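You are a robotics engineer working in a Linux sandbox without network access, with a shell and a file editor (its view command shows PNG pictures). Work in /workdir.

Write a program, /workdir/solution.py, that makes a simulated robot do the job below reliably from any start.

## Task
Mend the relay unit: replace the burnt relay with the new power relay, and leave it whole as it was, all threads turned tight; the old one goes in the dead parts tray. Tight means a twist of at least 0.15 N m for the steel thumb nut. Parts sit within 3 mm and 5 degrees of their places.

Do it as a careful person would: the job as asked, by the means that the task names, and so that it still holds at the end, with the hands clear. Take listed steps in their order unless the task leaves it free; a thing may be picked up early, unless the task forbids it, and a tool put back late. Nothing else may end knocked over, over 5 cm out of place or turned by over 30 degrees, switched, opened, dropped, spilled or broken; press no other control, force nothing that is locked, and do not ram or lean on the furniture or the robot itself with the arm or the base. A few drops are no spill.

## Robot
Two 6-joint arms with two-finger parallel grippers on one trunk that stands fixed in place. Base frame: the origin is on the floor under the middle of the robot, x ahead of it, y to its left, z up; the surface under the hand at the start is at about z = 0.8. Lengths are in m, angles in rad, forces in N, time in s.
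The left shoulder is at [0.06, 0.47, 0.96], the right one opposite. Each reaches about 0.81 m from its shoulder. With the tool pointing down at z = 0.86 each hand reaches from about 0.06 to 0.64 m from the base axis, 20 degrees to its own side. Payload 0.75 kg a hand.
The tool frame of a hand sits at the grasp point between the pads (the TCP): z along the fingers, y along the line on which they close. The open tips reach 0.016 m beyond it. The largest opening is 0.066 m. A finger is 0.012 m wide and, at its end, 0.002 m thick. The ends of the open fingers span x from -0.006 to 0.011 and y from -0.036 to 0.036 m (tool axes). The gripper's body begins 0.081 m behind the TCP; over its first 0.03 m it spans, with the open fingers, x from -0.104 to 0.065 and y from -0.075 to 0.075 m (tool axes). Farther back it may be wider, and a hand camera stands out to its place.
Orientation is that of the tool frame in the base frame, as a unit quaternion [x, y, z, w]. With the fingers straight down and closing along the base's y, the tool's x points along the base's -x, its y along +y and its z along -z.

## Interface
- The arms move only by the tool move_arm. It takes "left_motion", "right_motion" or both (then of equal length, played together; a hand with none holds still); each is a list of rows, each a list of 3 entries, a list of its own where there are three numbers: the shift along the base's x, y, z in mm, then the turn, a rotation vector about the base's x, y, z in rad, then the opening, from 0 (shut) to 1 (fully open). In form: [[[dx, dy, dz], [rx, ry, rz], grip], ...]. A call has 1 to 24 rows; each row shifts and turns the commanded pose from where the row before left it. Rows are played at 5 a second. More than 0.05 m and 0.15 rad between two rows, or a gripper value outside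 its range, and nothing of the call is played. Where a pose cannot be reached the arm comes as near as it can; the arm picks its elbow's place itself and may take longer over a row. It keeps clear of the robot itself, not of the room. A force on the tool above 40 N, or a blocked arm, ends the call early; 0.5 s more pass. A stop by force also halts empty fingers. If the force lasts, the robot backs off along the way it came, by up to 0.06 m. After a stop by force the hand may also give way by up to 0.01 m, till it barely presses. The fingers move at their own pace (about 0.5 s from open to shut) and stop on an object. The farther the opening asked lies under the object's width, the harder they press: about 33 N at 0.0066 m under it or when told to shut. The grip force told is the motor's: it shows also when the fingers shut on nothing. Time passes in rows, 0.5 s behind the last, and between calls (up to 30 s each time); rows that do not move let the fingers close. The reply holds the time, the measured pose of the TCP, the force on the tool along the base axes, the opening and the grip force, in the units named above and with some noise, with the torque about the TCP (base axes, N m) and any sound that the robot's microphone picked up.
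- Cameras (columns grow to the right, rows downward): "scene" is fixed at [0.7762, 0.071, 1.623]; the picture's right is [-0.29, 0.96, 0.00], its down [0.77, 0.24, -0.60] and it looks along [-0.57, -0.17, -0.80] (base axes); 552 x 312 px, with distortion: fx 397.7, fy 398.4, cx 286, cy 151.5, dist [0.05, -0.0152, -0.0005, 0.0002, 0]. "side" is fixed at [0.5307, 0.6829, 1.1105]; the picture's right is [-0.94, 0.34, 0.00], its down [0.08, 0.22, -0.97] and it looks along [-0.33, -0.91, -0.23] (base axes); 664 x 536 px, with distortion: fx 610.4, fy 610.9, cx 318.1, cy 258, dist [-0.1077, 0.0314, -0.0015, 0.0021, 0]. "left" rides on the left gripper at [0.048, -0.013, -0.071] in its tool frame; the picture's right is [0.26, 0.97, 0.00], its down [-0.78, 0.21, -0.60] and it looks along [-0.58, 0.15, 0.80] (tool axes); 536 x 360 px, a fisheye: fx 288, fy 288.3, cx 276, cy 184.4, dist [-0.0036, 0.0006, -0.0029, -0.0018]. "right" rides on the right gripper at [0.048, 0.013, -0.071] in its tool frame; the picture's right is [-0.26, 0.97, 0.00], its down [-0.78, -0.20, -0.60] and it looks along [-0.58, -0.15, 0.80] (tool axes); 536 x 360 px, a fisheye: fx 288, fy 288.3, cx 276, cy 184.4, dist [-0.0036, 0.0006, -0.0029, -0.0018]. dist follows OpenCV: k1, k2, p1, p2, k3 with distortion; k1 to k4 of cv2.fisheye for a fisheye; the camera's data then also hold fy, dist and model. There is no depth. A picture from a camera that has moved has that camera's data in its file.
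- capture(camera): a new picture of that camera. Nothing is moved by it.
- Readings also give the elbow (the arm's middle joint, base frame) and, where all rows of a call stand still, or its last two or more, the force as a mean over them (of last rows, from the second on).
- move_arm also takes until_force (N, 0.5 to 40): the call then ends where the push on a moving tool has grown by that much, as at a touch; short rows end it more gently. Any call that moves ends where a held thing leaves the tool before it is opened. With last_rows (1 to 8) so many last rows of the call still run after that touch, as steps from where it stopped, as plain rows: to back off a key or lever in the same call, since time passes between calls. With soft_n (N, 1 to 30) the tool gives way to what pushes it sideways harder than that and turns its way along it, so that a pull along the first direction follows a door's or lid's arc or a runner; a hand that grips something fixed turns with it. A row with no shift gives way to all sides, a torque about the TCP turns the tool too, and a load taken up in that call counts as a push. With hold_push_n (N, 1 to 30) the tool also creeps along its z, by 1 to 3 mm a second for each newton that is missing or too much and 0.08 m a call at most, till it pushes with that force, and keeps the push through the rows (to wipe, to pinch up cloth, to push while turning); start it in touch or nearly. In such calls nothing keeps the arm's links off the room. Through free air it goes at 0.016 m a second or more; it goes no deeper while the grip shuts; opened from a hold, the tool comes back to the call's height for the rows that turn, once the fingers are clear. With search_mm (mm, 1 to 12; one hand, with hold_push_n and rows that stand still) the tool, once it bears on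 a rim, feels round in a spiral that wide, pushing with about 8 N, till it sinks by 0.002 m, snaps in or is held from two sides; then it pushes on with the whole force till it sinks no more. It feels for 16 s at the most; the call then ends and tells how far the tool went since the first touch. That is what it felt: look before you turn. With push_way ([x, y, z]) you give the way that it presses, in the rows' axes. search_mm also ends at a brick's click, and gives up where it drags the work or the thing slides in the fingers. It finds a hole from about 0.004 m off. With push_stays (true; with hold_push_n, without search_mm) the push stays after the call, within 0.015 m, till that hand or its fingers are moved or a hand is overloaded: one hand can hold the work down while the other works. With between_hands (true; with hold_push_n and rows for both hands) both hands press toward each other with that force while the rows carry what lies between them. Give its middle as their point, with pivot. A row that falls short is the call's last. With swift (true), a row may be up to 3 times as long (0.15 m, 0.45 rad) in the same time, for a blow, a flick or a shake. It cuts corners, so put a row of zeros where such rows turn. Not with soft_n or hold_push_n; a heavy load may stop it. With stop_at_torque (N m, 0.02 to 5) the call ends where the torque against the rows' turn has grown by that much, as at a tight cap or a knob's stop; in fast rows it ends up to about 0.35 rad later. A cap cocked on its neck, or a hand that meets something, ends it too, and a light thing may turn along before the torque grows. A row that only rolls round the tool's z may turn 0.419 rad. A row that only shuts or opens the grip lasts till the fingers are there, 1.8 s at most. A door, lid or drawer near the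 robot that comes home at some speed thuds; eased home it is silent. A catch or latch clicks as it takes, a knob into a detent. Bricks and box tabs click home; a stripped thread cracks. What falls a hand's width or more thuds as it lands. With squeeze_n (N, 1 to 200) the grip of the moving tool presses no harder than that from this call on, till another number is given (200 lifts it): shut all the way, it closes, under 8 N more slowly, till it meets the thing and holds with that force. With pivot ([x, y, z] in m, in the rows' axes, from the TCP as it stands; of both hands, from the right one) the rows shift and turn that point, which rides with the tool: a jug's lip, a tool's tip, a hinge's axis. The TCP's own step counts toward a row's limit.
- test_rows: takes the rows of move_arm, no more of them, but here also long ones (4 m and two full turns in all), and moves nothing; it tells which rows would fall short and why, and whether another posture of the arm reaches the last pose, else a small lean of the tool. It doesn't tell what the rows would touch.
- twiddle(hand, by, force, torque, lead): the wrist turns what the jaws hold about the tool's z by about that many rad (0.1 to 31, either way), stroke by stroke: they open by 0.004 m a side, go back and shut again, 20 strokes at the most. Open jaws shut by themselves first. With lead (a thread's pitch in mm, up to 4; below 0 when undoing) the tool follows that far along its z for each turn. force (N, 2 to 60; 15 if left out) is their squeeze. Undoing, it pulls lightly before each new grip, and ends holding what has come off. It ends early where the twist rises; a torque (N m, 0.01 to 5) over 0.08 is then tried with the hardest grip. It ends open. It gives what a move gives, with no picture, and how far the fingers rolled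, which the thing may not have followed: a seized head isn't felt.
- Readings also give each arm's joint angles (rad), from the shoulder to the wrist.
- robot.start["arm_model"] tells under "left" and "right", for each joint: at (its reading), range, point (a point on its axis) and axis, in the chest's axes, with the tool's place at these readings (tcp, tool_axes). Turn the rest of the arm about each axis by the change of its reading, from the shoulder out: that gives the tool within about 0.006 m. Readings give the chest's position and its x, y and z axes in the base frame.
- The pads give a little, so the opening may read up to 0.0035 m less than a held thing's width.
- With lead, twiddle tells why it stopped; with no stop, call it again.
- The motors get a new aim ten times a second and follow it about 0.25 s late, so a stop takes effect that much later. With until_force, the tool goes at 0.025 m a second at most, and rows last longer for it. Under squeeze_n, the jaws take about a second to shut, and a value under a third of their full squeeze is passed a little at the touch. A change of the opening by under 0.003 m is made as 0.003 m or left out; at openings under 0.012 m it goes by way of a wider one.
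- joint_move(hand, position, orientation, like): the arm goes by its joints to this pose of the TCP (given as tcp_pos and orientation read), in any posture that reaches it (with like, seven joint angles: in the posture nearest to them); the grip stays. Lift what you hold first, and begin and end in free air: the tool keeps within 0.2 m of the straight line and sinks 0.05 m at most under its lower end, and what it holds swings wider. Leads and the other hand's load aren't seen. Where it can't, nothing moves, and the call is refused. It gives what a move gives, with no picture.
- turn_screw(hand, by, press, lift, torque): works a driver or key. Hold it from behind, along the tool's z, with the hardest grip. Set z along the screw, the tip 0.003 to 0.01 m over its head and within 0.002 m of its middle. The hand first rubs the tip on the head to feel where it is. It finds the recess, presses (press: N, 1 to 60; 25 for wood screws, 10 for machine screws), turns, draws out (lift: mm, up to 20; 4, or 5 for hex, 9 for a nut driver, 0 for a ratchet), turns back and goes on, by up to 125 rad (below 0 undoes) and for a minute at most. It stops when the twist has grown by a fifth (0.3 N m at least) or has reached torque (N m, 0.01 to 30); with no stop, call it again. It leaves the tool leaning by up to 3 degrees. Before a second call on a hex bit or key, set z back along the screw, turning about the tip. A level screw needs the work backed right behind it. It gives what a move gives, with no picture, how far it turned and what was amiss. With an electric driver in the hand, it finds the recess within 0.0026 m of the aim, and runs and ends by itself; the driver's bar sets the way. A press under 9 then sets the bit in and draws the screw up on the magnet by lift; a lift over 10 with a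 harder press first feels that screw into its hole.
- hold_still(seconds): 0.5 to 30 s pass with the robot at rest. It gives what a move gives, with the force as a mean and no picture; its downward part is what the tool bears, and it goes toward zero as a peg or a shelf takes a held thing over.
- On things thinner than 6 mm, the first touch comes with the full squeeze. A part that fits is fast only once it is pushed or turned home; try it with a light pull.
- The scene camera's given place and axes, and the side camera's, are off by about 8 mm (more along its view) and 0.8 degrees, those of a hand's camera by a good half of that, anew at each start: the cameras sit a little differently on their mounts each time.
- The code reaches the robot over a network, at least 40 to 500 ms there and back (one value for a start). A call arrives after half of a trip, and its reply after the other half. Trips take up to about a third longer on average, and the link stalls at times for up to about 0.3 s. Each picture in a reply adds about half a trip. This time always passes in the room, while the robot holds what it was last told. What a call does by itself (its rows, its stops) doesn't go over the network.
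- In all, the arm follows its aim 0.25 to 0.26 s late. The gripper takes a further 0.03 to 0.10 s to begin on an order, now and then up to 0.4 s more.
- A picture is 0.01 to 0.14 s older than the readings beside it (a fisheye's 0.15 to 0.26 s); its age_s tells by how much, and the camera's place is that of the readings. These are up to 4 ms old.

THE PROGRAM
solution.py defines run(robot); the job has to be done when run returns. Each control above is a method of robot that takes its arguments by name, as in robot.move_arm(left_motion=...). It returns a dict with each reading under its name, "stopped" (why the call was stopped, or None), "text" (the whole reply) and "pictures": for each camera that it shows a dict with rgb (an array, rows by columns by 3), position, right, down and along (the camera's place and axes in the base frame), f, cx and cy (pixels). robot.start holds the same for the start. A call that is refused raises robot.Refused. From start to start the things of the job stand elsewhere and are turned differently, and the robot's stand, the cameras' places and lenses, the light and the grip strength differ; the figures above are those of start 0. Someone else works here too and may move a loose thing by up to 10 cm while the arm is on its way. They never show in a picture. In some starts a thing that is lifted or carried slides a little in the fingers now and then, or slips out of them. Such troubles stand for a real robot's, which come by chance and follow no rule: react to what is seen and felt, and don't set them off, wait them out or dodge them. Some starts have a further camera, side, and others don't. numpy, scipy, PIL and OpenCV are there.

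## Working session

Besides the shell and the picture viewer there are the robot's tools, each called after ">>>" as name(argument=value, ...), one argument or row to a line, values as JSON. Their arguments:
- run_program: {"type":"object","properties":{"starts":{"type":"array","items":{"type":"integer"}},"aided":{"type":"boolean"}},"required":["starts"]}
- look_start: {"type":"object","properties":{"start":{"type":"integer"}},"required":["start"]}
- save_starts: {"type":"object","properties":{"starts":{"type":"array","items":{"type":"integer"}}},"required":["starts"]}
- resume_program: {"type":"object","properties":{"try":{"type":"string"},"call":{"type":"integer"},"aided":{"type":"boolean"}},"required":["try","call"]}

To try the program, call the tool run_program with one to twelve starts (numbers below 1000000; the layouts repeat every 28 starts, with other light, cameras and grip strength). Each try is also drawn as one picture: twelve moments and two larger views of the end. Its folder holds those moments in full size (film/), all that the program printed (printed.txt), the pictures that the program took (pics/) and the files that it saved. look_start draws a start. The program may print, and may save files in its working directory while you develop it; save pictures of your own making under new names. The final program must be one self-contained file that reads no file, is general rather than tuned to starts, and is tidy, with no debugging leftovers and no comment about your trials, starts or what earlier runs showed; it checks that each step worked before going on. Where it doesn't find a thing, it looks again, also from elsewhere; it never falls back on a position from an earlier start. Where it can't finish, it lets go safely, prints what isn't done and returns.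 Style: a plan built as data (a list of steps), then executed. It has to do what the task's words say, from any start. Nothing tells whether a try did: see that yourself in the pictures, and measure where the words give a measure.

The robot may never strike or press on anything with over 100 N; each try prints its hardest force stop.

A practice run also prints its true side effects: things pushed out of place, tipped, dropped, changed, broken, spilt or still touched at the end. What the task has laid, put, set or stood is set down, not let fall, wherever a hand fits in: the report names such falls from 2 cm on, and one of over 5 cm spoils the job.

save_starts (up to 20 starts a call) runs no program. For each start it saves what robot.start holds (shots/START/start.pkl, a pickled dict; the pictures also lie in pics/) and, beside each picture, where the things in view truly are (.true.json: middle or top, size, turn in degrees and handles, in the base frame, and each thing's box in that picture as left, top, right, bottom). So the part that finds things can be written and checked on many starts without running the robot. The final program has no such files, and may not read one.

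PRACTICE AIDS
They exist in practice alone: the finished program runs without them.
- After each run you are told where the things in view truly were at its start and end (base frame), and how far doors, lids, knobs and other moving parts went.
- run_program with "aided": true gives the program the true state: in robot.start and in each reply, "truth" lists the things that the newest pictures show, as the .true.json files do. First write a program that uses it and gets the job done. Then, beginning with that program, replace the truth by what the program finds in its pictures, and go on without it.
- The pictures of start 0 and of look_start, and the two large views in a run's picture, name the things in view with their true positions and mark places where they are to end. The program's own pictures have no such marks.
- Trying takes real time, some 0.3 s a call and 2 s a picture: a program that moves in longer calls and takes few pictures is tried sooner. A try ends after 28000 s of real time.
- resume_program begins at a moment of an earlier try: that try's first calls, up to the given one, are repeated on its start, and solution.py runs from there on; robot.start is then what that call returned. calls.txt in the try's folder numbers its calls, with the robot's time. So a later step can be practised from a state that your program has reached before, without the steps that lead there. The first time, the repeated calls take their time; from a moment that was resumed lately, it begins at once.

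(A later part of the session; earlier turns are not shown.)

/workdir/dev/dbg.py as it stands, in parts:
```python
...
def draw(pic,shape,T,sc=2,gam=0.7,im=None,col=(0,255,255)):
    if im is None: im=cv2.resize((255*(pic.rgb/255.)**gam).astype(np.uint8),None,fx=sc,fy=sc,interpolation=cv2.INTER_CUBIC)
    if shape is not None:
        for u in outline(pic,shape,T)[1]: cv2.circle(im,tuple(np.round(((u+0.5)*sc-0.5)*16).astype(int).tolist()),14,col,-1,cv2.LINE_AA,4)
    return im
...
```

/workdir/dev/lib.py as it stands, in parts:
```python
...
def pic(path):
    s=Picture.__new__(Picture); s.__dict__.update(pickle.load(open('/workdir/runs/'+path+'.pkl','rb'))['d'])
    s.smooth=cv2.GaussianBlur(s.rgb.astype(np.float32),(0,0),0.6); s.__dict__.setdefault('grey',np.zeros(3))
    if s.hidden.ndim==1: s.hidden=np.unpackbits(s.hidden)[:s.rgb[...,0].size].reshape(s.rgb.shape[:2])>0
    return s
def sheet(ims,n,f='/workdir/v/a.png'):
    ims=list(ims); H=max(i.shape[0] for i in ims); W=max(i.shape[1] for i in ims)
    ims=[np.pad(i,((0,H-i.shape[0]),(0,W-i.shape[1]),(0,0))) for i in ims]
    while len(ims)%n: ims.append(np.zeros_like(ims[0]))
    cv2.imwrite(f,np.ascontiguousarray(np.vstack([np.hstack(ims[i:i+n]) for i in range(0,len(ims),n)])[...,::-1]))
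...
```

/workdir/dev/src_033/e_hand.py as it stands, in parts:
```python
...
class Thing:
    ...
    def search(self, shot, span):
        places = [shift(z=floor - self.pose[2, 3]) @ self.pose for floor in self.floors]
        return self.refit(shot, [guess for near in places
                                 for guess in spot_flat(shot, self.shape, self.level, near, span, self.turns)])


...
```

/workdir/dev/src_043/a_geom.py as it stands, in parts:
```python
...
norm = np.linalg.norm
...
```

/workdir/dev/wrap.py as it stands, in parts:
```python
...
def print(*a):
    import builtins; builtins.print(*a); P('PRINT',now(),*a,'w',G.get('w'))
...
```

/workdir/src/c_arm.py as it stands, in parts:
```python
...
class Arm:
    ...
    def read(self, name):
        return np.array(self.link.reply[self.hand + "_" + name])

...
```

```bash
cd /workdir && cat src/b_vision2.py; cat dev/lib.py
```

```text
RELAY_MIDDLE = shift(z=0.029)


def relay_skin():
    """Patches of a relay's surface about its middle: place, normal times area, part (case, label, foot, pins)."""
    patches = []
    for paint, low, high, count in ((0, (-14, -12, 14.2), (14, 12, 45), (6, 6, 7)),
                                    (2, (-14, -12, 9), (14, 12, 14.2), (6, 6, 2)),
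                                    (3, (-8, -9, 0), (8, 9, 9), (4, 4, 2))):
        cell = np.subtract(high, low) / count
        for index in np.ndindex(*count):
            for axis in range(3):
                for side, last in ((-1, 0), (1, count[axis] - 1)):
                    normal = np.eye(3)[axis] * side
                    point = low + (np.add(index, 0.5) + normal / 2) * cell
                    if index[axis] == last and (axis < 2 or (paint, side) in ((0, 1), (2, -1))):
                        label = axis == 2 and paint == 0 and abs(point[0]) < 10 and abs(point[1]) < 9
                        patches.append(np.r_[point * MM, normal * cell.prod() / cell[axis], paint + label])
    patches = np.array(patches)
    return apply(inv(RELAY_MIDDLE), patches[:, :3]), patches[:, 3:6], patches[:, 6].astype(int)


def patches_of(picture, part, near, radius):
    """Place, pixels and area of the patches of a part's colour and size around a place, nearest first."""
    found = []
    for blob in blobs(part.colour(picture), 25):
        place = picture.on_level(blob.mean(0), near[2])[0]
        area = len(blob) * (norm(place - picture.pose[:3, 3]) / picture.focal[0] / MM) ** 2
        if part.areas[0] < area < part.areas[1] and norm(place - near) < radius:
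            found.append((place, blob, area))
    return sorted(found, key=lambda patch: norm(patch[0] - near))


def meeting_point(eyes, rays, near):
    """The point nearest to some rays, drawn faintly toward a guess."""
    across = np.eye(3) - rays[:, :, None] * rays[:, None]
    pull = 0.002 * np.eye(3)
    return np.linalg.solve(across.sum(0) + pull, np.einsum("nij,nj->i", across, eyes) + pull @ near)


def paint_maps(picture, colour, blob):
    """How well each pixel suits a relay's case of this colour, its label, its black foot and its pins."""
    warm, _, light = picture.hues(0.4)
    hull = cv2.fillConvexPoly(np.zeros(warm.shape, np.uint8), cv2.convexHull(blob.astype(np.int32)), 1)
    case = colour(picture) & grown(hull, 2)
    if colour is Picture.orange:
        lead = picture.smooth[..., 0] - picture.smooth[..., 2] * np.exp(picture.grey[0] - picture.grey[2])
        case &= lead > 0.3 * cv2.dilate(lead, np.ones((3, 3)))
    bench = np.median(light[grown(hull, 16) & ~grown(hull, 6)])
    plain, lighter = np.clip(4 * warm + 1.4, -0.4, 0.8), np.clip(2 * (light - bench), 0, 1)
    label = np.where(case | ~grown(hull, 1), -1, 3 * lighter - 1)
    foot = np.where(case, -1, np.where(hull, plain - 1.4 * lighter, plain))
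    pins = np.where(grown(hull, 2), 0, lighter * (plain > 0.4))
    if colour is Picture.brown:
        label, foot = case * 2 - 1, np.where(case, 0, plain * (light < 0.3))
    maps = np.dstack([case * 2 - 1, label, foot, pins]) * ~picture.hidden[..., None]
    return cv2.GaussianBlur(maps.astype(np.float32), (0, 0), 1.2)


def match_relay(views, colour, near):
    """A relay's pose, however it lies, from (picture, patch of its case's colour) pairs; and the match's merit."""
    points, normals, paint = relay_skin()
    coloured = paint <= (colour is Picture.brown)
    maps = [paint_maps(picture, colour, blob) for picture, blob in views]
    eyes = np.array([picture.pose[:3, 3] for picture, _ in views])

    def locate(pixels):
        rays = [picture.pose[:3, :3] @ picture.rays(p)[0] for (picture, _), p in zip(views, pixels)]
        return meeting_point(eyes, np.array(rays), near)

    def merit(turns, place):
        total, middles = 0, []
        for (picture, blob), suits, eye in zip(views, maps, eyes):
            lens = (picture.pixels(place + np.eye(3) * MM) - picture.pixels(place)) / MM
            sight = turns.transpose(0, 2, 1) @ (eye - place)
            area = np.maximum(sight @ normals.T - (points * normals).sum(1), 0) / norm(eye - place)
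            spread = points @ turns.transpose(0, 2, 1) @ lens / (1 - sight @ points.T / (sight[0] @ sight[0]))[..., None]
            shown = area * coloured + 1e-6
            middles.append(blob.mean(0) - np.einsum("np,npk->nk", shown, spread) / shown.sum(1)[:, None])
            index = np.clip(np.rint(spread + middles[-1][:, None]).astype(int), 0, picture.size - 1)
            total = total + (area * suits[index[..., 1], index[..., 0], paint]).sum(1) / 1000
        return total / len(views), np.array(middles)

    place, chance = locate([blob.mean(0) for _, blob in views]), np.random.default_rng(0)
    turns = Rotation.random(6000, random_state=0).as_matrix()
    place = locate(np.median(merit(turns[:200], place)[1], 1))
    turns = turns[np.argsort(-merit(turns, place)[0])[:100]]
    for stride in (0.14, 0.1, 0.07, 0.05, 0.03, 0.02):
        tries = rot(chance.normal(0, stride, (30, 3)) * (np.arange(30) > 0)[:, None]) @ turns[:, None]
        merits, middles = merit(tries.reshape(-1, 3, 3), place)
        turns = tries[np.arange(len(turns)), merits.reshape(-1, 30).argmax(1)]
        best = merits.argmax()
        place = locate(middles[:, best])
    return pose(tries.reshape(-1, 3, 3)[best], place) @ inv(RELAY_MIDDLE), merits[best]


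def shade(picture, T, y0, y1):
    """Mean log brightness of a band of the label of the relay at pose T; nan where it is hidden."""
    band = np.mgrid[-9:9:37j, y0:y1:9j, 45:45:1j].reshape(3, -1).T * MM
    pixels = picture.pixels(apply(T, band))
    return np.log(picture.colours(pixels).mean(1) + 5).mean() if picture.inside(pixels).all() else np.nan


class Bench:
    """A map of where the pictures show bare bench."""

    CELL = 0.005

    def __init__(self):
        self.cells = np.mgrid[0.1:0.7:self.CELL, -0.95:0.95:self.CELL, BENCH:BENCH:1j][..., 0].transpose(1, 2, 0)
        self.votes = np.zeros(self.cells.shape[:2])

    def add(self, picture):
        """Bare bench is blue and no brighter than its surroundings; near pictures count most."""
        warm, green, light = (cv2.medianBlur(hue.astype(np.float32), 5) for hue in picture.hues(1.2))
        blue = (warm < -0.2) & (np.abs(green) < 0.1) & ~picture.hidden
        if blue.mean() < 0.02:
            return
        v, u = np.indices(blue.shape) / 300
        terms = np.dstack([u ** 0, u, v, u * u, u * v, v * v])
        bare = blue & (light < terms @ np.linalg.lstsq(terms[blue], light[blue], rcond=None)[0] + 0.45)
        sight = apply(inv(picture.pose), self.cells)
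        pixels = picture.project(sight)
        seen = picture.inside(pixels, 12) & (unit(sight)[..., 2] > 0.55)
        self.votes += seen * (picture.pick(bare, pixels) - 0.55) / norm(sight, axis=2) ** 4

    def distances(self, point):
        return norm(self.cells[..., :2] - point[:2], axis=2)

    def place_for(self, discs, shoulder, wish, taken):
        """A point near the wish and in easy reach, with free bench in these discs (shift along y, radius)."""
        bare = cv2.medianBlur((self.votes > 0).astype(np.uint8), 5)
        room = cv2.distanceTransform(np.pad(bare, 1), cv2.DIST_L2, 5)[1:-1, 1:-1] * self.CELL
        room = np.min([room] + [self.distances(point) - radius for point, radius in taken], 0)
        spare = np.min([np.roll(room, -round(y / self.CELL), 1) - radius for y, radius in discs], 0)
        for y, _ in discs:
            spare[np.abs(self.distances(shoulder - [0, y, 0]) - 0.385) > 0.125] = -1
        merit = np.minimum(spare, 0.005) + 0.1 * np.minimum(spare, 0.03) - 0.02 * self.distances(wish)
        best = np.unravel_index(merit.argmax(), merit.shape)
        if spare[best] < -0.025:
            raise Trouble("no free place shows on the bench")
        return self.cells[best]

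import glob,os,pickle,sys
_cwd=os.getcwd(); os.chdir('/tmp')
for f in sorted(glob.glob('/workdir/src/[a-y]_*.py'))+['/workdir/dev/dbg.py']: exec(compile(open(f).read(),f,'exec'))
os.chdir(_cwd)
def pic(path):
    s=Picture.__new__(Picture); s.__dict__.update(pickle.load(open('/workdir/runs/'+path+'.pkl','rb'))['d'])
    s.smooth=cv2.GaussianBlur(s.rgb.astype(np.float32),(0,0),0.6); s.__dict__.setdefault('grey',np.zeros(3))
    if s.hidden.ndim==1: s.hidden=np.unpackbits(s.hidden)[:s.rgb[...,0].size].reshape(s.rgb.shape[:2])>0
    return s
def sheet(ims,n,f='/workdir/v/a.png'):
    ims=list(ims); H=max(i.shape[0] for i in ims); W=max(i.shape[1] for i in ims)
    ims=[np.pad(i,((0,H-i.shape[0]),(0,W-i.shape[1]),(0,0))) for i in ims]
    while len(ims)%n: ims.append(np.zeros_like(ims[0]))
    cv2.imwrite(f,np.ascontiguousarray(np.vstack([np.hstack(ims[i:i+n]) for i in range(0,len(ims),n)])[...,::-1]))
def ortho(s,T,z,x0,x1,y0,y1,sc=5,gam=0.7,grid=10):
    X,Y=np.meshgrid(np.arange(x0,x1,1/sc),np.arange(y1,y0,-1/sc))
    uv=s.pixels(apply(T,np.stack([X,Y,X*0+z],-1)*MM)).astype(np.float32)
    im=cv2.remap((255*(s.rgb/255.)**gam).astype(np.uint8),uv[...,0],uv[...,1],cv2.INTER_CUBIC)
    if grid:
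        for x in range(int(np.ceil(x0/grid))*grid,int(x1),grid):
            for y in range(int(np.ceil(y0/grid))*grid,int(y1),grid): cv2.circle(im,(int((x-x0)*sc),int((y1-y)*sc)),2 if x==0 or y==0 else 1,(255,0,255),-1)
    return im
class Fixed(Shape):
    cnt=None
    def add(self,p,w):
        self.n=getattr(self,'n',[])+[len(p)]; return Shape.add(self,p,w)
    def line(self,a,b):
        if self.cnt is None: return Shape.line(self,a,b)
        a,way=np.array(a,float),np.subtract(b,a); trim=min(1/norm(way),0.25); sh=np.linspace(trim,1-trim,self.cnt[len(getattr(self,'n',[]))])[:,None]
        return self.add(a+sh*way,way+0*sh)
    def ring(self,x,y,z,r):
        if self.cnt is None: return Shape.ring(self,x,y,z,r)
        a=np.linspace(0,2*np.pi,self.cnt[len(getattr(self,'n',[]))],endpoint=False); sp=np.c_[np.cos(a),np.sin(a),0*a]
        return self.add([x,y,z]+r*sp,np.cross(UP,sp))
def bundle(make,par,obs,step=2,reaches=(6,5,4,3,2,2,2),free=None,prior=2.,spread=[0.001]*3+[0.004]*3):
    """obs: [pic, T(thing in base)]"""
    def mk(p,cnt):
        m=Fixed(step); m.cnt=cnt; make(m,p); return m
    cnt=mk(par,None).n; names=free or list(par); par=dict(par); par0=dict(par); G0=[o[1].copy() for o in obs]
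    for reach in reaches:
        m=mk(par,cnt); dP=[(mk({**par,k:par[k]+0.01},cnt).points-m.points)/0.01 for k in names]
        H=np.eye(len(names))*0.1/prior**2; b=H@np.array([par[k]-par0[k] for k in names]); sc=[]
        for o,g in zip(obs,G0):
            s=o[0]; f=Fit(m,[(s,s.pose)],g if reach>3 else o[1],spread,(reach,reach)); o[1]=f.pose; T=inv(s.pose)@f.pose; sc.append(f.score)
            i,px,n=outline(s,m,T); off,st=s.edges(px,n,reach); r,J=f.misses(np.eye(4),s,inv(s.pose),m.points[i],n,px+n*off[:,None])
            w=np.clip(st/8-0.4,0,1)/(1+(r/max(0.35*reach,0.6))**2)**2
            K=np.stack([(d[i]*J[:,:3]).sum(1) for d in dP],1); W=np.diag(0.25/np.square(spread))
            A=J.T@(J*w[:,None])+W; Bm=J.T@(K*w[:,None]); e=gap(np.eye(4),inv(g)@f.pose)
            H+=K.T@(K*w[:,None])-Bm.T@np.linalg.solve(A,Bm); b+=K.T@(w*r)-Bm.T@np.linalg.solve(A,J.T@(w*r)+W@e)
        x=-np.linalg.solve(H,b)
        for k,v in zip(names,x): par[k]+=v
    sd=0.4*np.sqrt(np.diag(inv(H)))
    print(np.round(sc,2),' '.join('%s=%.2f(%.2f)'%(k,par[k],s_) for k,s_ in zip(names,sd)))
    return par,mk(par,cnt)
```

```bash
cd /workdir && grep -n "def holder_shape" -A14 src/b_vision.py; grep -n "def fit_tumbled" -B2 -A48 src/b_vision.py; grep -n "def nut_shape" -A14 src/b_vision.py;  grep -n "def steel" -A14 src/b_vision.py; python3 - <<'E'
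exec(open('dev/lib.py').read())
ims=[]
for p in ['045_start13/p101','045_start13/p102','045_start13/p103','045_start22/p042','045_start22/p043','045_start22/p044']:
    s=pic(p); ims.append(draw(s,None,None,sc=1))
sheet(ims,3)
E
```

```text
344:def holder_shape():
345-    """The new relay's holder: a plate with a label, a pocket and a wall."""
346-    shape = Shape().rect(-40, 40, -40, 40, 8).block(-40, 40, -40, 40, 0, 8).rect(-22, 22, -36, -21, 8.1)
347-    shape.rect(-13.5, 13.5, -13.5, 13.5, 20).rect(-8.5, 8.5, -9.4, 9.4, 20).block(-13.5, 13.5, -13.5, 13.5, 8, 20)
348-    return shape.rect(-40, 40, 36, 40, 28).block(-40, 40, 36, 40, 8, 28)
349-
350-
351-def blobs(mask, least):
352-    """The pixels of each patch of a mask, largest first."""
353-    count, labels, stats, _ = cv2.connectedComponentsWithStats(mask.astype(np.uint8))
354-    order = [i for i in np.argsort(-stats[:, 4]) if i and stats[i, 4] >= least]
355-    return [np.argwhere(labels == i)[:, ::-1].astype(float) for i in order]
356-
357-
358-def spot_flat(picture, shape, level, near, span):
382-
383-
384:def fit_tumbled(shots, shape, turns, ground, step, reaches, guesses=()):
385-    """The best fit of a shape that rests, with one of these turns, on one of these points of ground."""
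386-    poses, middle = [shape.resting(R, np.zeros(3)) for R in turns], ground.mean(0)
387-    merits = np.zeros((len(poses), len(ground)))
388-    for shot in shots:
389-        eye = shot.pose[:3, 3] - middle
390-        grain = shot.grain(0.4 * step * shot.focal[0] / norm(eye))
391-        for merit, T in zip(merits, poses):
392-            seen = np.flatnonzero(shape.seen_from(apply(inv(T), eye)))
393-            seen = seen[np.linspace(0, len(seen) - 1, 30).astype(int)]
394-            points, ways = apply(T, shape.points[seen]), shape.ways[seen] @ T[:3, :3].T
395-            along = unit(shot.pixels(points + middle + ways * MM) - shot.pixels(points + middle)) @ [1, 1j]
396-            merit -= (shot.pick(grain, shot.pixels(points + ground[:, None])) / along ** 2).real.mean(1)
397-    guesses = [shift(*ground[merits[i].argmax()]) @ poses[i] for i in np.argsort(-merits.max(1))[:10]] + list(guesses)
398-    return best_fit(shape, [(shot, shot.pose) for shot in shots], guesses, [step] * 3 + [0.1] * 3, reaches)
399-
400-
401-def steel_contrast(shots, points):
402-    """By how much the share of steel is greater within a body's outline than round it."""
403-    counts = np.zeros((2, 2))
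404-    for shot in shots:
405-        inside, steel = shot.silhouette(apply(inv(shot.pose), points)) > 0, shot.steel()
406-        counts += [[steel[zone].sum(), (~shot.hidden[zone]).sum()] for zone in (inside, grown(inside, 7) & ~grown(inside, 2))]
407-    within, around = counts[:, 0] / (counts[:, 1] + 1)
408-    return within - around
409-
410-
411-def grid(point, span, step):
412-    """A level square of points around this one."""
413-    ticks = np.arange(-span, span + step / 2, step)
414-    return point + np.stack(np.meshgrid(ticks, ticks, 0), -1).reshape(-1, 3)
415-
416-
417-def spot_cover(picture, shape):
418-    """The cover's pose from the green in a picture, wherever it is; None if it does not show."""
419-    green = cv2.morphologyEx(picture.green().astype(np.uint8), cv2.MORPH_OPEN, np.ones((3, 3)))
420-    guesses, merit = [], np.where(picture.hidden, 0, green * 2.0 - 1)
421-    for blob in blobs(green, 150)[:2]:
422-        x, y, _ = np.median(picture.on_level(blob, BENCH + 0.07), 0)
423-        for turn in np.radians(np.arange(0, 180, 10)):
424-            def overlap(place):
425-                T = inv(picture.pose) @ pose(spin(turn), place)
426-                return (merit * picture.silhouette(apply(T, COVER_HULL))).sum()
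427-            place = np.array([x, y, BENCH])
428-            for stride in (0.024, 0.012, 0.006, 0.003):
429-                place = max((place + stride * np.array(way) for way in COMPASS), key=overlap)
430-            guesses.append((overlap(place), turn, place))
431-    guesses = [pose(spin(turn + flip), place) for flip in (0, np.pi)
432-               for _, turn, place in sorted(guesses, key=lambda guess: -guess[0])[:3]]
328:def nut_shape():
329-    shape = Shape(1.5).drum(0, 0, 5, 15, 11.6).drum(0, 0, 0, 5, 7.1)
330-    for z, radius in ((15, 11.6), (15, 3.4), (4.8, 11.8), (4.8, 7.1), (0, 7.2), (0, 3.3)):
331-        shape.ring(0, 0, z, radius)
332-    return shape
333-
334-
335-def tray_shape():
336-    shape = Shape().rect(-65, 65, -50, 50, 24).rect(-65, 65, -50, 50, 0)
337-    shape.rect(-61.3, 61.3, -46, 46, 24).rect(-61.3, 61.3, -46, 46, 4.8).block(-65, 65, -50, 50, 0, 4.8)
338-    for side in (-1, 1):
339-        shape.block(*sorted((side * 61.3, side * 65)), -50, 50, 0, 24)
340-        shape.block(-65, 65, *sorted((side * 46, side * 50)), 0, 24)
341-    return shape
342-
113:    def steel(self):
114-        warm, green, light = self.hues(0.8)
115-        return (np.abs(warm) < 0.25) & (np.abs(green) < 0.06) & (light > 0.3) & ~self.hidden
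116-
117-    def orange(self):
118-        """Orange, or the yellow that glare makes of it."""
119-        warm, green, _ = self.hues(0.4)
120-        glare = (warm / 2 + green > 0.12) & (self.smooth[..., 0] > 0.88 * self.smooth[..., 0].max())
121-        return (glare | (warm > 0.42) & (warm / 2 - green > 0.16)) & ~self.hidden
122-
123-    def brown(self):
124-        """The dark, mottled brown of a burnt case."""
125-        warm, green, light = self.hues(0.8)
126-        dark = (warm > -0.15) & (warm < 0.9) & (light < 0.6) & ~self.hidden
127-        reddish = dark & (warm > 0.1) & (warm / 2 - green > 0.035)
--
401:def steel_contrast(shots, points):
402-    """By how much the share of steel is greater within a body's outline than round it."""
403-    counts = np.zeros((2, 2))
404-    for shot in shots:
405-        inside, steel = shot.silhouette(apply(inv(shot.pose), points)) > 0, shot.steel()
406-        counts += [[steel[zone].sum(), (~shot.hidden[zone]).sum()] for zone in (inside, grown(inside, 7) & ~grown(inside, 2))]
407-    within, around = counts[:, 0] / (counts[:, 1] + 1)
408-    return within - around
409-
410-
411-def grid(point, span, step):
412-    """A level square of points around this one."""
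413-    ticks = np.arange(-span, span + step / 2, step)
414-    return point + np.stack(np.meshgrid(ticks, ticks, 0), -1).reshape(-1, 3)
415-
```

View /workdir/v/a.png

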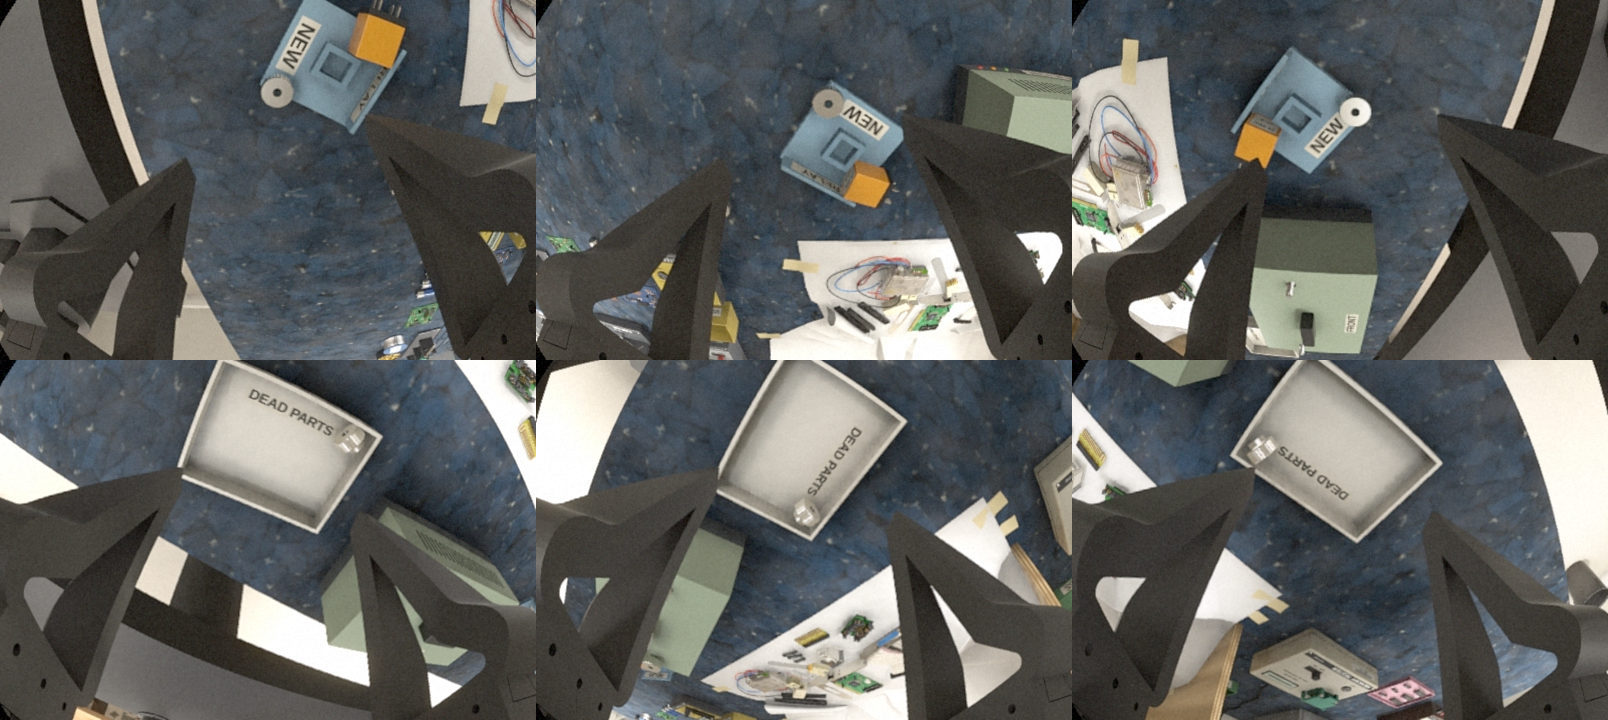

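```bash
cd /workdir && show(){ sed -n "/$2/,\$p" runs/045_start$1/log.txt | grep -v "stroke\|see .*relay unit OK\|axis" | cut -c1-200 | head -$3; }; echo == 3; show 3 "STEP 7" 48; echo == 23; show 23 "STEP 4" 44
```

```text
== 3
STEP 7 put the left nut on #1066 t1616
   see p186 thumb nut OK 0.84/74 d [-0.8 0.2 1.3 -0.7 -2.9 0.0] at [458.6 341.6 800.1] -17.8 T[449 347 807 y-117.0 t0]
   see p187 thumb nut OK 0.94/82 d [0.3 0.0 -0.7 1.2 -3.7 -0.0] at [458.9 341.6 799.3] -17.9 T[449 347 807 y-117.0 t0]
   creep l [-0.7 0.3 -25.3] True went [-0.9 -0.1 -25.5] F [1.2 1.  3.2] #1080 t1635
  grasp left thumb nut w 0.0219 f 33.0 hold [0.2 0.3 19.6] moved [0.1 0.0 -0.2] #1081 t1636
   creep l [0.0 0.0 20.0] True went [0.3 -0.2 20.7] F [ 0.3 -0.6 -4.7] #1084 t1640
   look p188 thumb nut dhold [-0.6 -0.3 -0.2 -2.8 13.7 0.1] hold [-0.4 0.1 19.4] fit 0.93/55 T[450 347 829 y-118.0 t2]
   !! #1089 t1645 ['heard: thud']
INJECTED DROP thumb nut [427.4 197.6 927.3] #1089 t1645
PRINT #1092 t1650 Could not put the left nut on: the thumb nut slipped out of the left hand. w 0.0219
   sight p195 thumb nut 0.70/280 contrast 0.93 [479.9 316.1 807.9] tilt 180 head -1 T[472 322 807 y82.0 t180] #1114 t1687
  place thumb nut left [400.0 470.0]
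  best grip z [-0. -0. -1.] y [ 0.02  1.   -0.  ] crowd 0 roll -0.3
   creep l [-0.4 0.4 -40.8] True went [-0.5 1.0 -42.2] F [-0.1 -0.2  3.7] #1124 t1702
  grasp left thumb nut w 0.0221 f 33.0 hold [3.9 -0.4 3.5] moved [-0.0 -0.2 -0.1] #1125 t1703
   creep l [0.0 0.0 30.0] True went [0.7 -0.2 30.6] F [ 0.3  0.2 -4.3] #1129 t1708
   look p196 thumb nut dhold [-2.1 0.2 2.3 5.6 12.3 -0.0] hold [1.8 0.2 5.8] fit 0.80/86 T[390 475 829 y172.0 t180]
   creep l [-0.0 -0.0 -12.1] True went [-0.3 0.5 -11.7] F [ 1.  -0.3  2.9] #1137 t1719
   creep l [-0.0 -0.0 -20.0] False went [0.4 0.1 -9.9] F [1.3 0.3 9.1] #1142 t1724
  release left thumb nut [400.1 471.8 813.5] z [11.0 -15.3 -999.8] #1144 t1727
   sight p203 thumb nut 0.67/178 contrast 0.82 [399.6 470.6 802.8] tilt 1 head 2 T[390 475 807 y172.0 t180] #1167 t1769
   see p204 thumb nut OK 0.69/61 d [0.7 -0.2 0.0 -0.6 -1.7 -0.0] at [400.4 470.4 795.3] 0.1 T[390 475 807 y172.0 t180]
   see p205 thumb nut OK 0.67/59 d [0.5 0.5 -0.7 0.4 -3.0 0.0] at [400.9 470.8 794.6] 0.1 T[390 475 807 y172.0 t180]
   creep l [0.7 -0.1 -25.3] False went [0.8 0.8 -22.5] F [-0.7  1.2 10.2] #1179 t1785
  grasp left thumb nut w 0.0223 f 33.4 hold [1.6 -0.1 22.9] moved [1.6 -1.0 0.1] #1181 t1787
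   creep l [0.0 0.0 20.0] True went [0.9 0.0 19.5] F [ 0.2 -1.3 -4.1] #1184 t1790
   look p206 thumb nut dhold [0.0 0.0 0.0 0.0 0.0 0.0] hold [1.6 -0.1 22.9] fit 0.66/40 T[392 476 828 y172.0 t179]
   look p207 thumb nut dhold [0.0 0.0 0.0 0.0 0.0 0.0] hold [1.6 -0.1 22.9] fit 0.43/26 T[374 5 936 y116.0 t180]
   look p208 thumb nut dhold [0.0 0.0 0.0 0.0 0.0 0.0] hold [1.6 -0.1 22.9] fit 0.52/32 T[376 6 917 y117.0 t180]
  lined [-0.4 0.1 -1.7 3.6 4.3 -3.1] #1195 t1803
   creep l [-0.0 -0.0 -14.0] True went [-0.2 0.5 -14.3] F [ 10.  -15.2   0.2] #1202 t1810
  seated [-0.1 0.6 -4.4 -2.7 -2.3 4.6] #1202 t1810
  release left thumb nut [380.1 2.2 886.1] z [-2.4 2.7 1000.0] #1204 t1812
STEP 8 tighten the left nut #1204 t1812
   creep l [-0.8 0.1 -15.6] True went [-1.0 1.0 -15.6] F [ 3.3 -3.3 -0.3] #1221 t1830
   see p211 relay unit FAIL 0.64/123 d [-0.9 -0.3 0.1 18.3 10.3 1.8] at [343.5 -59.9 800.0] -110.7 T[340 -56 849 y-110.0 t0]
PRINT #1229 t1838 Could not tighten the left nut: the left fingers missed the thumb nut. w 0.0122
   sight p215 thumb nut 0.69/275 contrast 0.81 [380.6 1.7 892.1] tilt 178 head 2 T[376 6 892 y119.0 t180] #1242 t1860
  place thumb nut left [400.0 470.0]
  best grip z [-0.   -0.01 -1.  ] y [ 0.47  0.88 -0.01] crowd 1 roll -0.5
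   creep l [0.3 -0.8 -39.3] True went [-0.1 -0.5 -40.8] F [ 6.8 -8.6  5. ] #1252 t1875
  grasp left thumb nut w 0.0223 f 33.0 hold [2.7 1.1 2.3] moved [-0.9 -0.9 0.9] #1253 t1876
   creep l [0.0 0.0 30.0] True went [0.4 -0.4 32.1] F [-5.7  9.  -2.1] #1258 t1882
   look p216 thumb nut dhold [0.0 0.0 0.0 0.0 0.0 0.0] hold [2.7 -0.0 2.3] fit 0.69/74 T[389 476 833 y-126.0 t178]
   creep l [-0.0 -0.0 -17.9] True went [0.7 0.1 -18.1] F [-0.3  1.   2.2] #1266 t1894
   creep l [-0.0 -0.0 -20.0] False went [0.5 0.4 -7.3] F [-3.1  1.5  9. ] #1271 t1898
  release left thumb nut [400.8 472.0 815.5] z [10.4 4.3 -999.9] #1273 t1901
   sight p223 thumb nut 0.68/182 contrast 0.83 [399.9 472.0 802.8] tilt 1 head 1 T[390 477 807 y-127.0 t180] #1296 t1944
== 23
STEP 4 take off the right nut #490 t820
   creep r [0.7 0.3 -21.5] True went [0.8 0.6 -21.8] F [0.1 2.  2.9] #509 t841
  grasp right thumb nut w 0.0226 f 33.3 hold [0.2 1.1 20.0] moved [0.9 -0.8 -0.3] #574 t937
   creep r [0.0 0.0 13.0] True went [0.1 0.2 13.8] F [ 0.5  1.4 -3.9] #581 t944
INJECTED DROP thumb nut [387.7 -284.3 930.7] #584 t948
PRINT #587 t952 Could not take off the right nut: the thumb nut slipped out of the right hand. w 0.0226
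   sight p137 thumb nut 0.60/203 contrast 0.53 [409.1 -257.8 811.2] tilt 94 head -97 T[383 -245 807 y109.0 t180] #609 t990
   sight p140 thumb nut 0.64/256 contrast 0.89 [378.9 -241.2 807.6] tilt 176 head -4 T[383 -245 807 y109.0 t180] #619 t1008
  place thumb nut right [320.0 -620.0]
  best grip z [-0.  0. -1.] y [ 1.   -0.06 -0.  ] crowd 5 roll 2.2
   creep r [0.0 -0.2 -40.7] False went [-0.0 0.1 -34.8] F [-5.6 -3.3 19.1] #628 t1027
PRINT #632 t1032 Could not take off the right nut: the right fingers missed the thumb nut. w 0.0118
   sight p147 thumb nut 0.59/238 contrast 0.88 [384.2 -241.0 806.8] tilt 175 head -5 T[388 -246 807 y107.0 t180] #655 t1075
  place thumb nut right [320.0 -620.0]
  best grip z [-0.06  0.04 -1.  ] y [-0.82  0.57  0.07] crowd 7 roll -0.4
   creep r [-2.1 1.4 -40.1] False went [-1.6 0.9 -32.9] F [-2.5 -3.6 19.9] #665 t1090
PRINT #667 t1093 Could not take off the right nut: something is in the way of the right fingers. w 0.0118
   sight p154 thumb nut 0.58/152 contrast 0.82 [386.4 -240.2 804.9] tilt 11 head -3 T[388 -246 807 y107.0 t180] #690 t1132
  place thumb nut right [320.0 -620.0]
  best grip z [ 0.  0. -1.] y [-0.91  0.42  0.  ] crowd 6 roll -0.5
   creep r [0.1 -0.4 -40.0] False went [0.6 -0.6 -34.4] F [-0.6 -0.4 16.4] #700 t1148
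PRINT #704 t1152 Could not take off the right nut: the right fingers missed the thumb nut. w 0.0
   sight p161 thumb nut 0.63/120 contrast 0.93 [386.0 -258.8 805.3] tilt 14 head 1  #727 t1192
  place thumb nut right [320.0 -620.0]
  best grip z [ 0.  0. -1.] y [-0.89  0.46  0.  ] crowd 5 roll -0.5
   creep r [0.4 -0.4 -40.0] False went [4.7 -0.2 -22.1] F [-0.8 -1.6 10.7] #735 t1205
PRINT #737 t1207 Could not take off the right nut: something is in the way of the right fingers. w 0.0
PRINT #739 t1212 Not done: take off the right nut w 0.0
```

```bash
cd /workdir && grep -h "sight" runs/045_start*/log.txt | wc -l; for d in runs/045_start*; do grep "sight" $d/log.txt | python3 -c "
import sys,re
import numpy as np
for l in sys.stdin:
    m=re.search(r'(p\d+) thumb nut (\S+) contrast (\S+) \[(.*?)\] tilt (\d+) head \S+ T\[(\S+) (\S+) (\S+) y\S+ t(\d+)',l)
    if m:
        p=np.array(m[4].split(),float); t=np.array([m[6],m[7],m[8]],float)
        if np.linalg.norm((p-t)[:2])<30: print('$d'[14:],m[1],m[2],m[3],'tilt',m[5],'true',m[9],'z',m[8],'d',(p-t).round())
"; done | awk '{printf "%s | ", $0; if (NR%2==0) print ""}'
```

```text
276
13 p041 0.65/267 0.66 tilt 92 true 90 z 897 d [ 4. -9.  2.] | 13 p049 0.60/204 0.90 tilt 89 true 90 z 812 d [ -7. -10.  -0.] | 
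13 p057 0.74/197 0.88 tilt 1 true 0 z 807 d [ -4. -10.   1.] | 13 p077 0.68/180 0.77 tilt 4 true 0 z 898 d [ 1. -9.  2.] | 
13 p100 0.61/162 0.35 tilt 14 true 0 z 817 d [ 19.  15. -10.] | 13 p103 0.47/123 0.39 tilt 4 true 0 z 817 d [-3. -4. -9.] | 
13 p131 0.58/207 0.39 tilt 89 true 0 z 817 d [13. 23. -4.] | 13 p153 0.58/153 0.34 tilt 10 true 0 z 817 d [ 19.  15. -10.] | 
13 p159 0.48/138 0.48 tilt 35 true 0 z 817 d [  2. -14.  -3.] | 14 p041 0.68/181 0.77 tilt 4 true 0 z 892 d [ 4. -3.  1.] | 
14 p049 0.74/196 0.75 tilt 4 true 0 z 892 d [ 4. -3.  1.] | 14 p069 0.66/148 0.88 tilt 4 true 0 z 807 d [ 2. -4.  1.] | 
14 p077 0.69/184 0.87 tilt 2 true 0 z 807 d [-1. -4.  0.] | 14 p091 0.65/173 0.91 tilt 1 true 0 z 807 d [ 1. -4.  0.] | 
14 p099 0.68/181 0.91 tilt 2 true 0 z 807 d [-0. -4. -0.] | 14 p131 0.68/181 0.91 tilt 4 true 0 z 807 d [ 1. -4. -0.] | 
16 p041 0.69/181 0.81 tilt 2 true 0 z 892 d [ 8.  1. -0.] | 16 p061 0.76/202 0.91 tilt 1 true 0 z 807 d [ 9.  1. -1.] | 
16 p069 0.75/200 0.91 tilt 1 true 0 z 807 d [10.  1. -1.] | 16 p077 0.79/210 0.90 tilt 0 true 0 z 807 d [10.  1. -1.] | 
16 p091 0.75/198 0.91 tilt 1 true 0 z 807 d [ 9.  1. -1.] | 16 p125 0.76/203 0.89 tilt 2 true 0 z 807 d [ 9.  1. -1.] | 
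16 p133 0.79/209 0.87 tilt 0 true 0 z 807 d [10.  1. -1.] | 18 p041 0.83/220 0.79 tilt 1 true 0 z 892 d [ 5. -4.  1.] | 
18 p061 0.59/158 0.76 tilt 4 true 0 z 898 d [ 6. -4.  1.] | 18 p078 0.71/190 0.89 tilt 1 true 0 z 807 d [ 4. -5.  1.] | 
18 p112 0.71/188 0.91 tilt 1 true 0 z 807 d [ 2. -3.  1.] | 19 p041 0.66/173 0.76 tilt 2 true 0 z 892 d [  8. -14.  -0.] | 
19 p061 0.71/187 0.80 tilt 1 true 0 z 898 d [  6. -12.   0.] | 19 p075 0.76/202 0.91 tilt 2 true 0 z 807 d [  2. -11.  -0.] | 
19 p106 0.71/190 0.90 tilt 1 true 0 z 807 d [  3. -11.   0.] | 19 p115 0.64/169 0.88 tilt 2 true 0 z 807 d [  3. -13.  -0.] | 
19 p123 0.75/201 0.90 tilt 1 true 0 z 807 d [ -4. -11.  -1.] | 19 p145 0.80/212 0.79 tilt 3 true 0 z 892 d [  8. -12.   0.] | 
20 p041 0.84/191 0.78 tilt 4 true 0 z 892 d [ 3. -8.  0.] | 20 p049 0.76/204 0.87 tilt 2 true 0 z 807 d [-4. -8. -1.] | 
20 p069 0.77/205 0.78 tilt 3 true 0 z 898 d [ 4. -8.  1.] | 20 p101 0.78/277 0.88 tilt 178 true 180 z 807 d [-0. -8. -0.] | 
20 p109 0.77/311 0.93 tilt 180 true 180 z 807 d [-4. -8. -1.] | 20 p117 0.64/230 0.88 tilt 91 true 90 z 812 d [-1. -9. -2.] | 
20 p125 0.73/271 0.88 tilt 92 true 90 z 811 d [-3. -8. -2.] | 20 p133 0.82/218 0.90 tilt 1 true 0 z 807 d [-2. -8. -1.] | 
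20 p166 0.75/200 0.86 tilt 1 true 0 z 807 d [ 0. -7.  0.] | 22 p044 0.56/150 0.02 tilt 10 true 90 z 816 d [ 0.  1. -3.] | 
22 p066 0.53/145 0.30 tilt 47 true 90 z 816 d [ 5. -8.  1.] | 22 p101 0.52/142 0.29 tilt 43 true 90 z 816 d [ 4. -8.  1.] | 
23 p041 0.51/136 0.76 tilt 1 true 0 z 892 d [-5.  4.  0.] | 23 p084 0.50/134 0.77 tilt 4 true 0 z 892 d [-6.  4.  0.] | 
23 p117 0.63/167 0.76 tilt 3 true 0 z 892 d [-6.  4.  1.] | 23 p137 0.60/203 0.53 tilt 94 true 180 z 807 d [ 26. -13.   4.] | 
23 p140 0.64/256 0.89 tilt 176 true 180 z 807 d [-4.  4.  1.] | 23 p147 0.59/238 0.88 tilt 175 true 180 z 807 d [-4.  5. -0.] | 
23 p154 0.58/152 0.82 tilt 11 true 180 z 807 d [-2.  6. -2.] | 27 p041 0.75/300 0.92 tilt 180 true 180 z 807 d [-1.  2.  1.] | 
27 p048 0.79/317 0.92 tilt 178 true 180 z 807 d [-2.  2.  1.] | 27 p066 0.56/201 0.86 tilt 87 true 90 z 812 d [-6.  6. -1.] | 
27 p074 0.63/229 0.82 tilt 90 true 90 z 811 d [-6.  4.  0.] | 27 p082 0.74/196 0.61 tilt 3 true 0 z 807 d [-6.  6.  2.] | 
27 p102 0.52/146 0.49 tilt 41 true 0 z 817 d [ 8.  3. -6.] | 27 p135 0.60/233 -0.07 tilt 87 true 0 z 817 d [ 20. -10.  -5.] | 
27 p165 0.61/235 0.30 tilt 90 true 0 z 817 d [11. -2. -6.] | 27 p178 0.52/137 0.58 tilt 5 true 0 z 817 d [ 4.  2. -8.] | 
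27 p232 0.46/128 0.53 tilt 40 true 0 z 817 d [ 8.  2. -4.] | 27 p251 0.49/131 0.59 tilt 1 true 0 z 817 d [ 4.  3. -8.] | 
27 p302 0.50/140 0.51 tilt 40 true 0 z 817 d [ 8.  3. -5.] | 27 p312 0.50/139 0.53 tilt 34 true 0 z 817 d [ 4. -3. -5.] | 
27 p378 0.49/140 0.47 tilt 46 true 0 z 817 d [ 9.  2. -6.] | 3 p041 0.73/193 0.82 tilt 3 true 0 z 898 d [ 4. -4.  1.] | 
3 p062 0.75/302 0.88 tilt 178 true 180 z 807 d [ 2. -4.  2.] | 3 p069 0.50/177 0.82 tilt 87 true 90 z 812 d [-0. -3.  0.] | 
3 p103 0.52/191 0.81 tilt 90 true 90 z 812 d [-1. -4.  1.] | 3 p126 0.59/212 0.81 tilt 86 true 90 z 812 d [-0. -3.  0.] | 
3 p134 0.54/185 0.86 tilt 91 true 90 z 812 d [-1. -4.  1.] | 3 p142 0.79/211 0.86 tilt 0 true 0 z 807 d [ 0. -4.  2.] | 
3 p156 0.80/213 0.87 tilt 1 true 0 z 807 d [ 1. -4.  2.] | 3 p163 0.77/203 0.79 tilt 1 true 0 z 807 d [-2. -4.  2.] | 
3 p195 0.70/280 0.93 tilt 180 true 180 z 807 d [ 8. -6.  1.] | 3 p203 0.67/178 0.82 tilt 1 true 180 z 807 d [10. -4. -4.] | 
3 p215 0.69/275 0.81 tilt 178 true 180 z 892 d [ 5. -4.  0.] | 3 p223 0.68/182 0.83 tilt 1 true 180 z 807 d [10. -5. -4.] | 
3 p231 0.67/176 0.79 tilt 1 true 180 z 807 d [10. -5. -4.] | 5 p041 0.73/192 0.66 tilt 2 true 0 z 898 d [-13.   5.  -0.] | 
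5 p067 0.66/263 0.94 tilt 179 true 180 z 807 d [-10.   6.   0.] | 5 p075 0.57/228 0.84 tilt 178 true 180 z 807 d [-6.  6.  0.] | 
5 p082 0.71/209 0.91 tilt 41 true 43 z 810 d [-7.  5.  1.] | 5 p090 0.58/155 0.67 tilt 5 true 0 z 807 d [-7.  5.  2.] | 
5 p093 0.28/104 0.12 tilt 90 true 0 z 807 d [-10.  17.   4.] | 5 p157 0.59/157 0.68 tilt 1 true 0 z 807 d [-7.  6.  1.] | 
5 p171 0.59/156 0.90 tilt 1 true 0 z 807 d [-9.  6.  0.] | 5 p179 0.61/162 0.65 tilt 3 true 0 z 807 d [-6.  5.  1.] | 
5 p204 0.61/161 0.55 tilt 3 true 0 z 892 d [-11.   5.   1.] | 5 p210 0.74/174 0.76 tilt 4 true 0 z 892 d [-11.   5.   0.] | 
5 p227 0.82/217 0.87 tilt 1 true 0 z 807 d [-19.   9.  -1.] | 9 p041 0.75/197 0.75 tilt 2 true 0 z 892 d [-6.  8.  0.] | 
```

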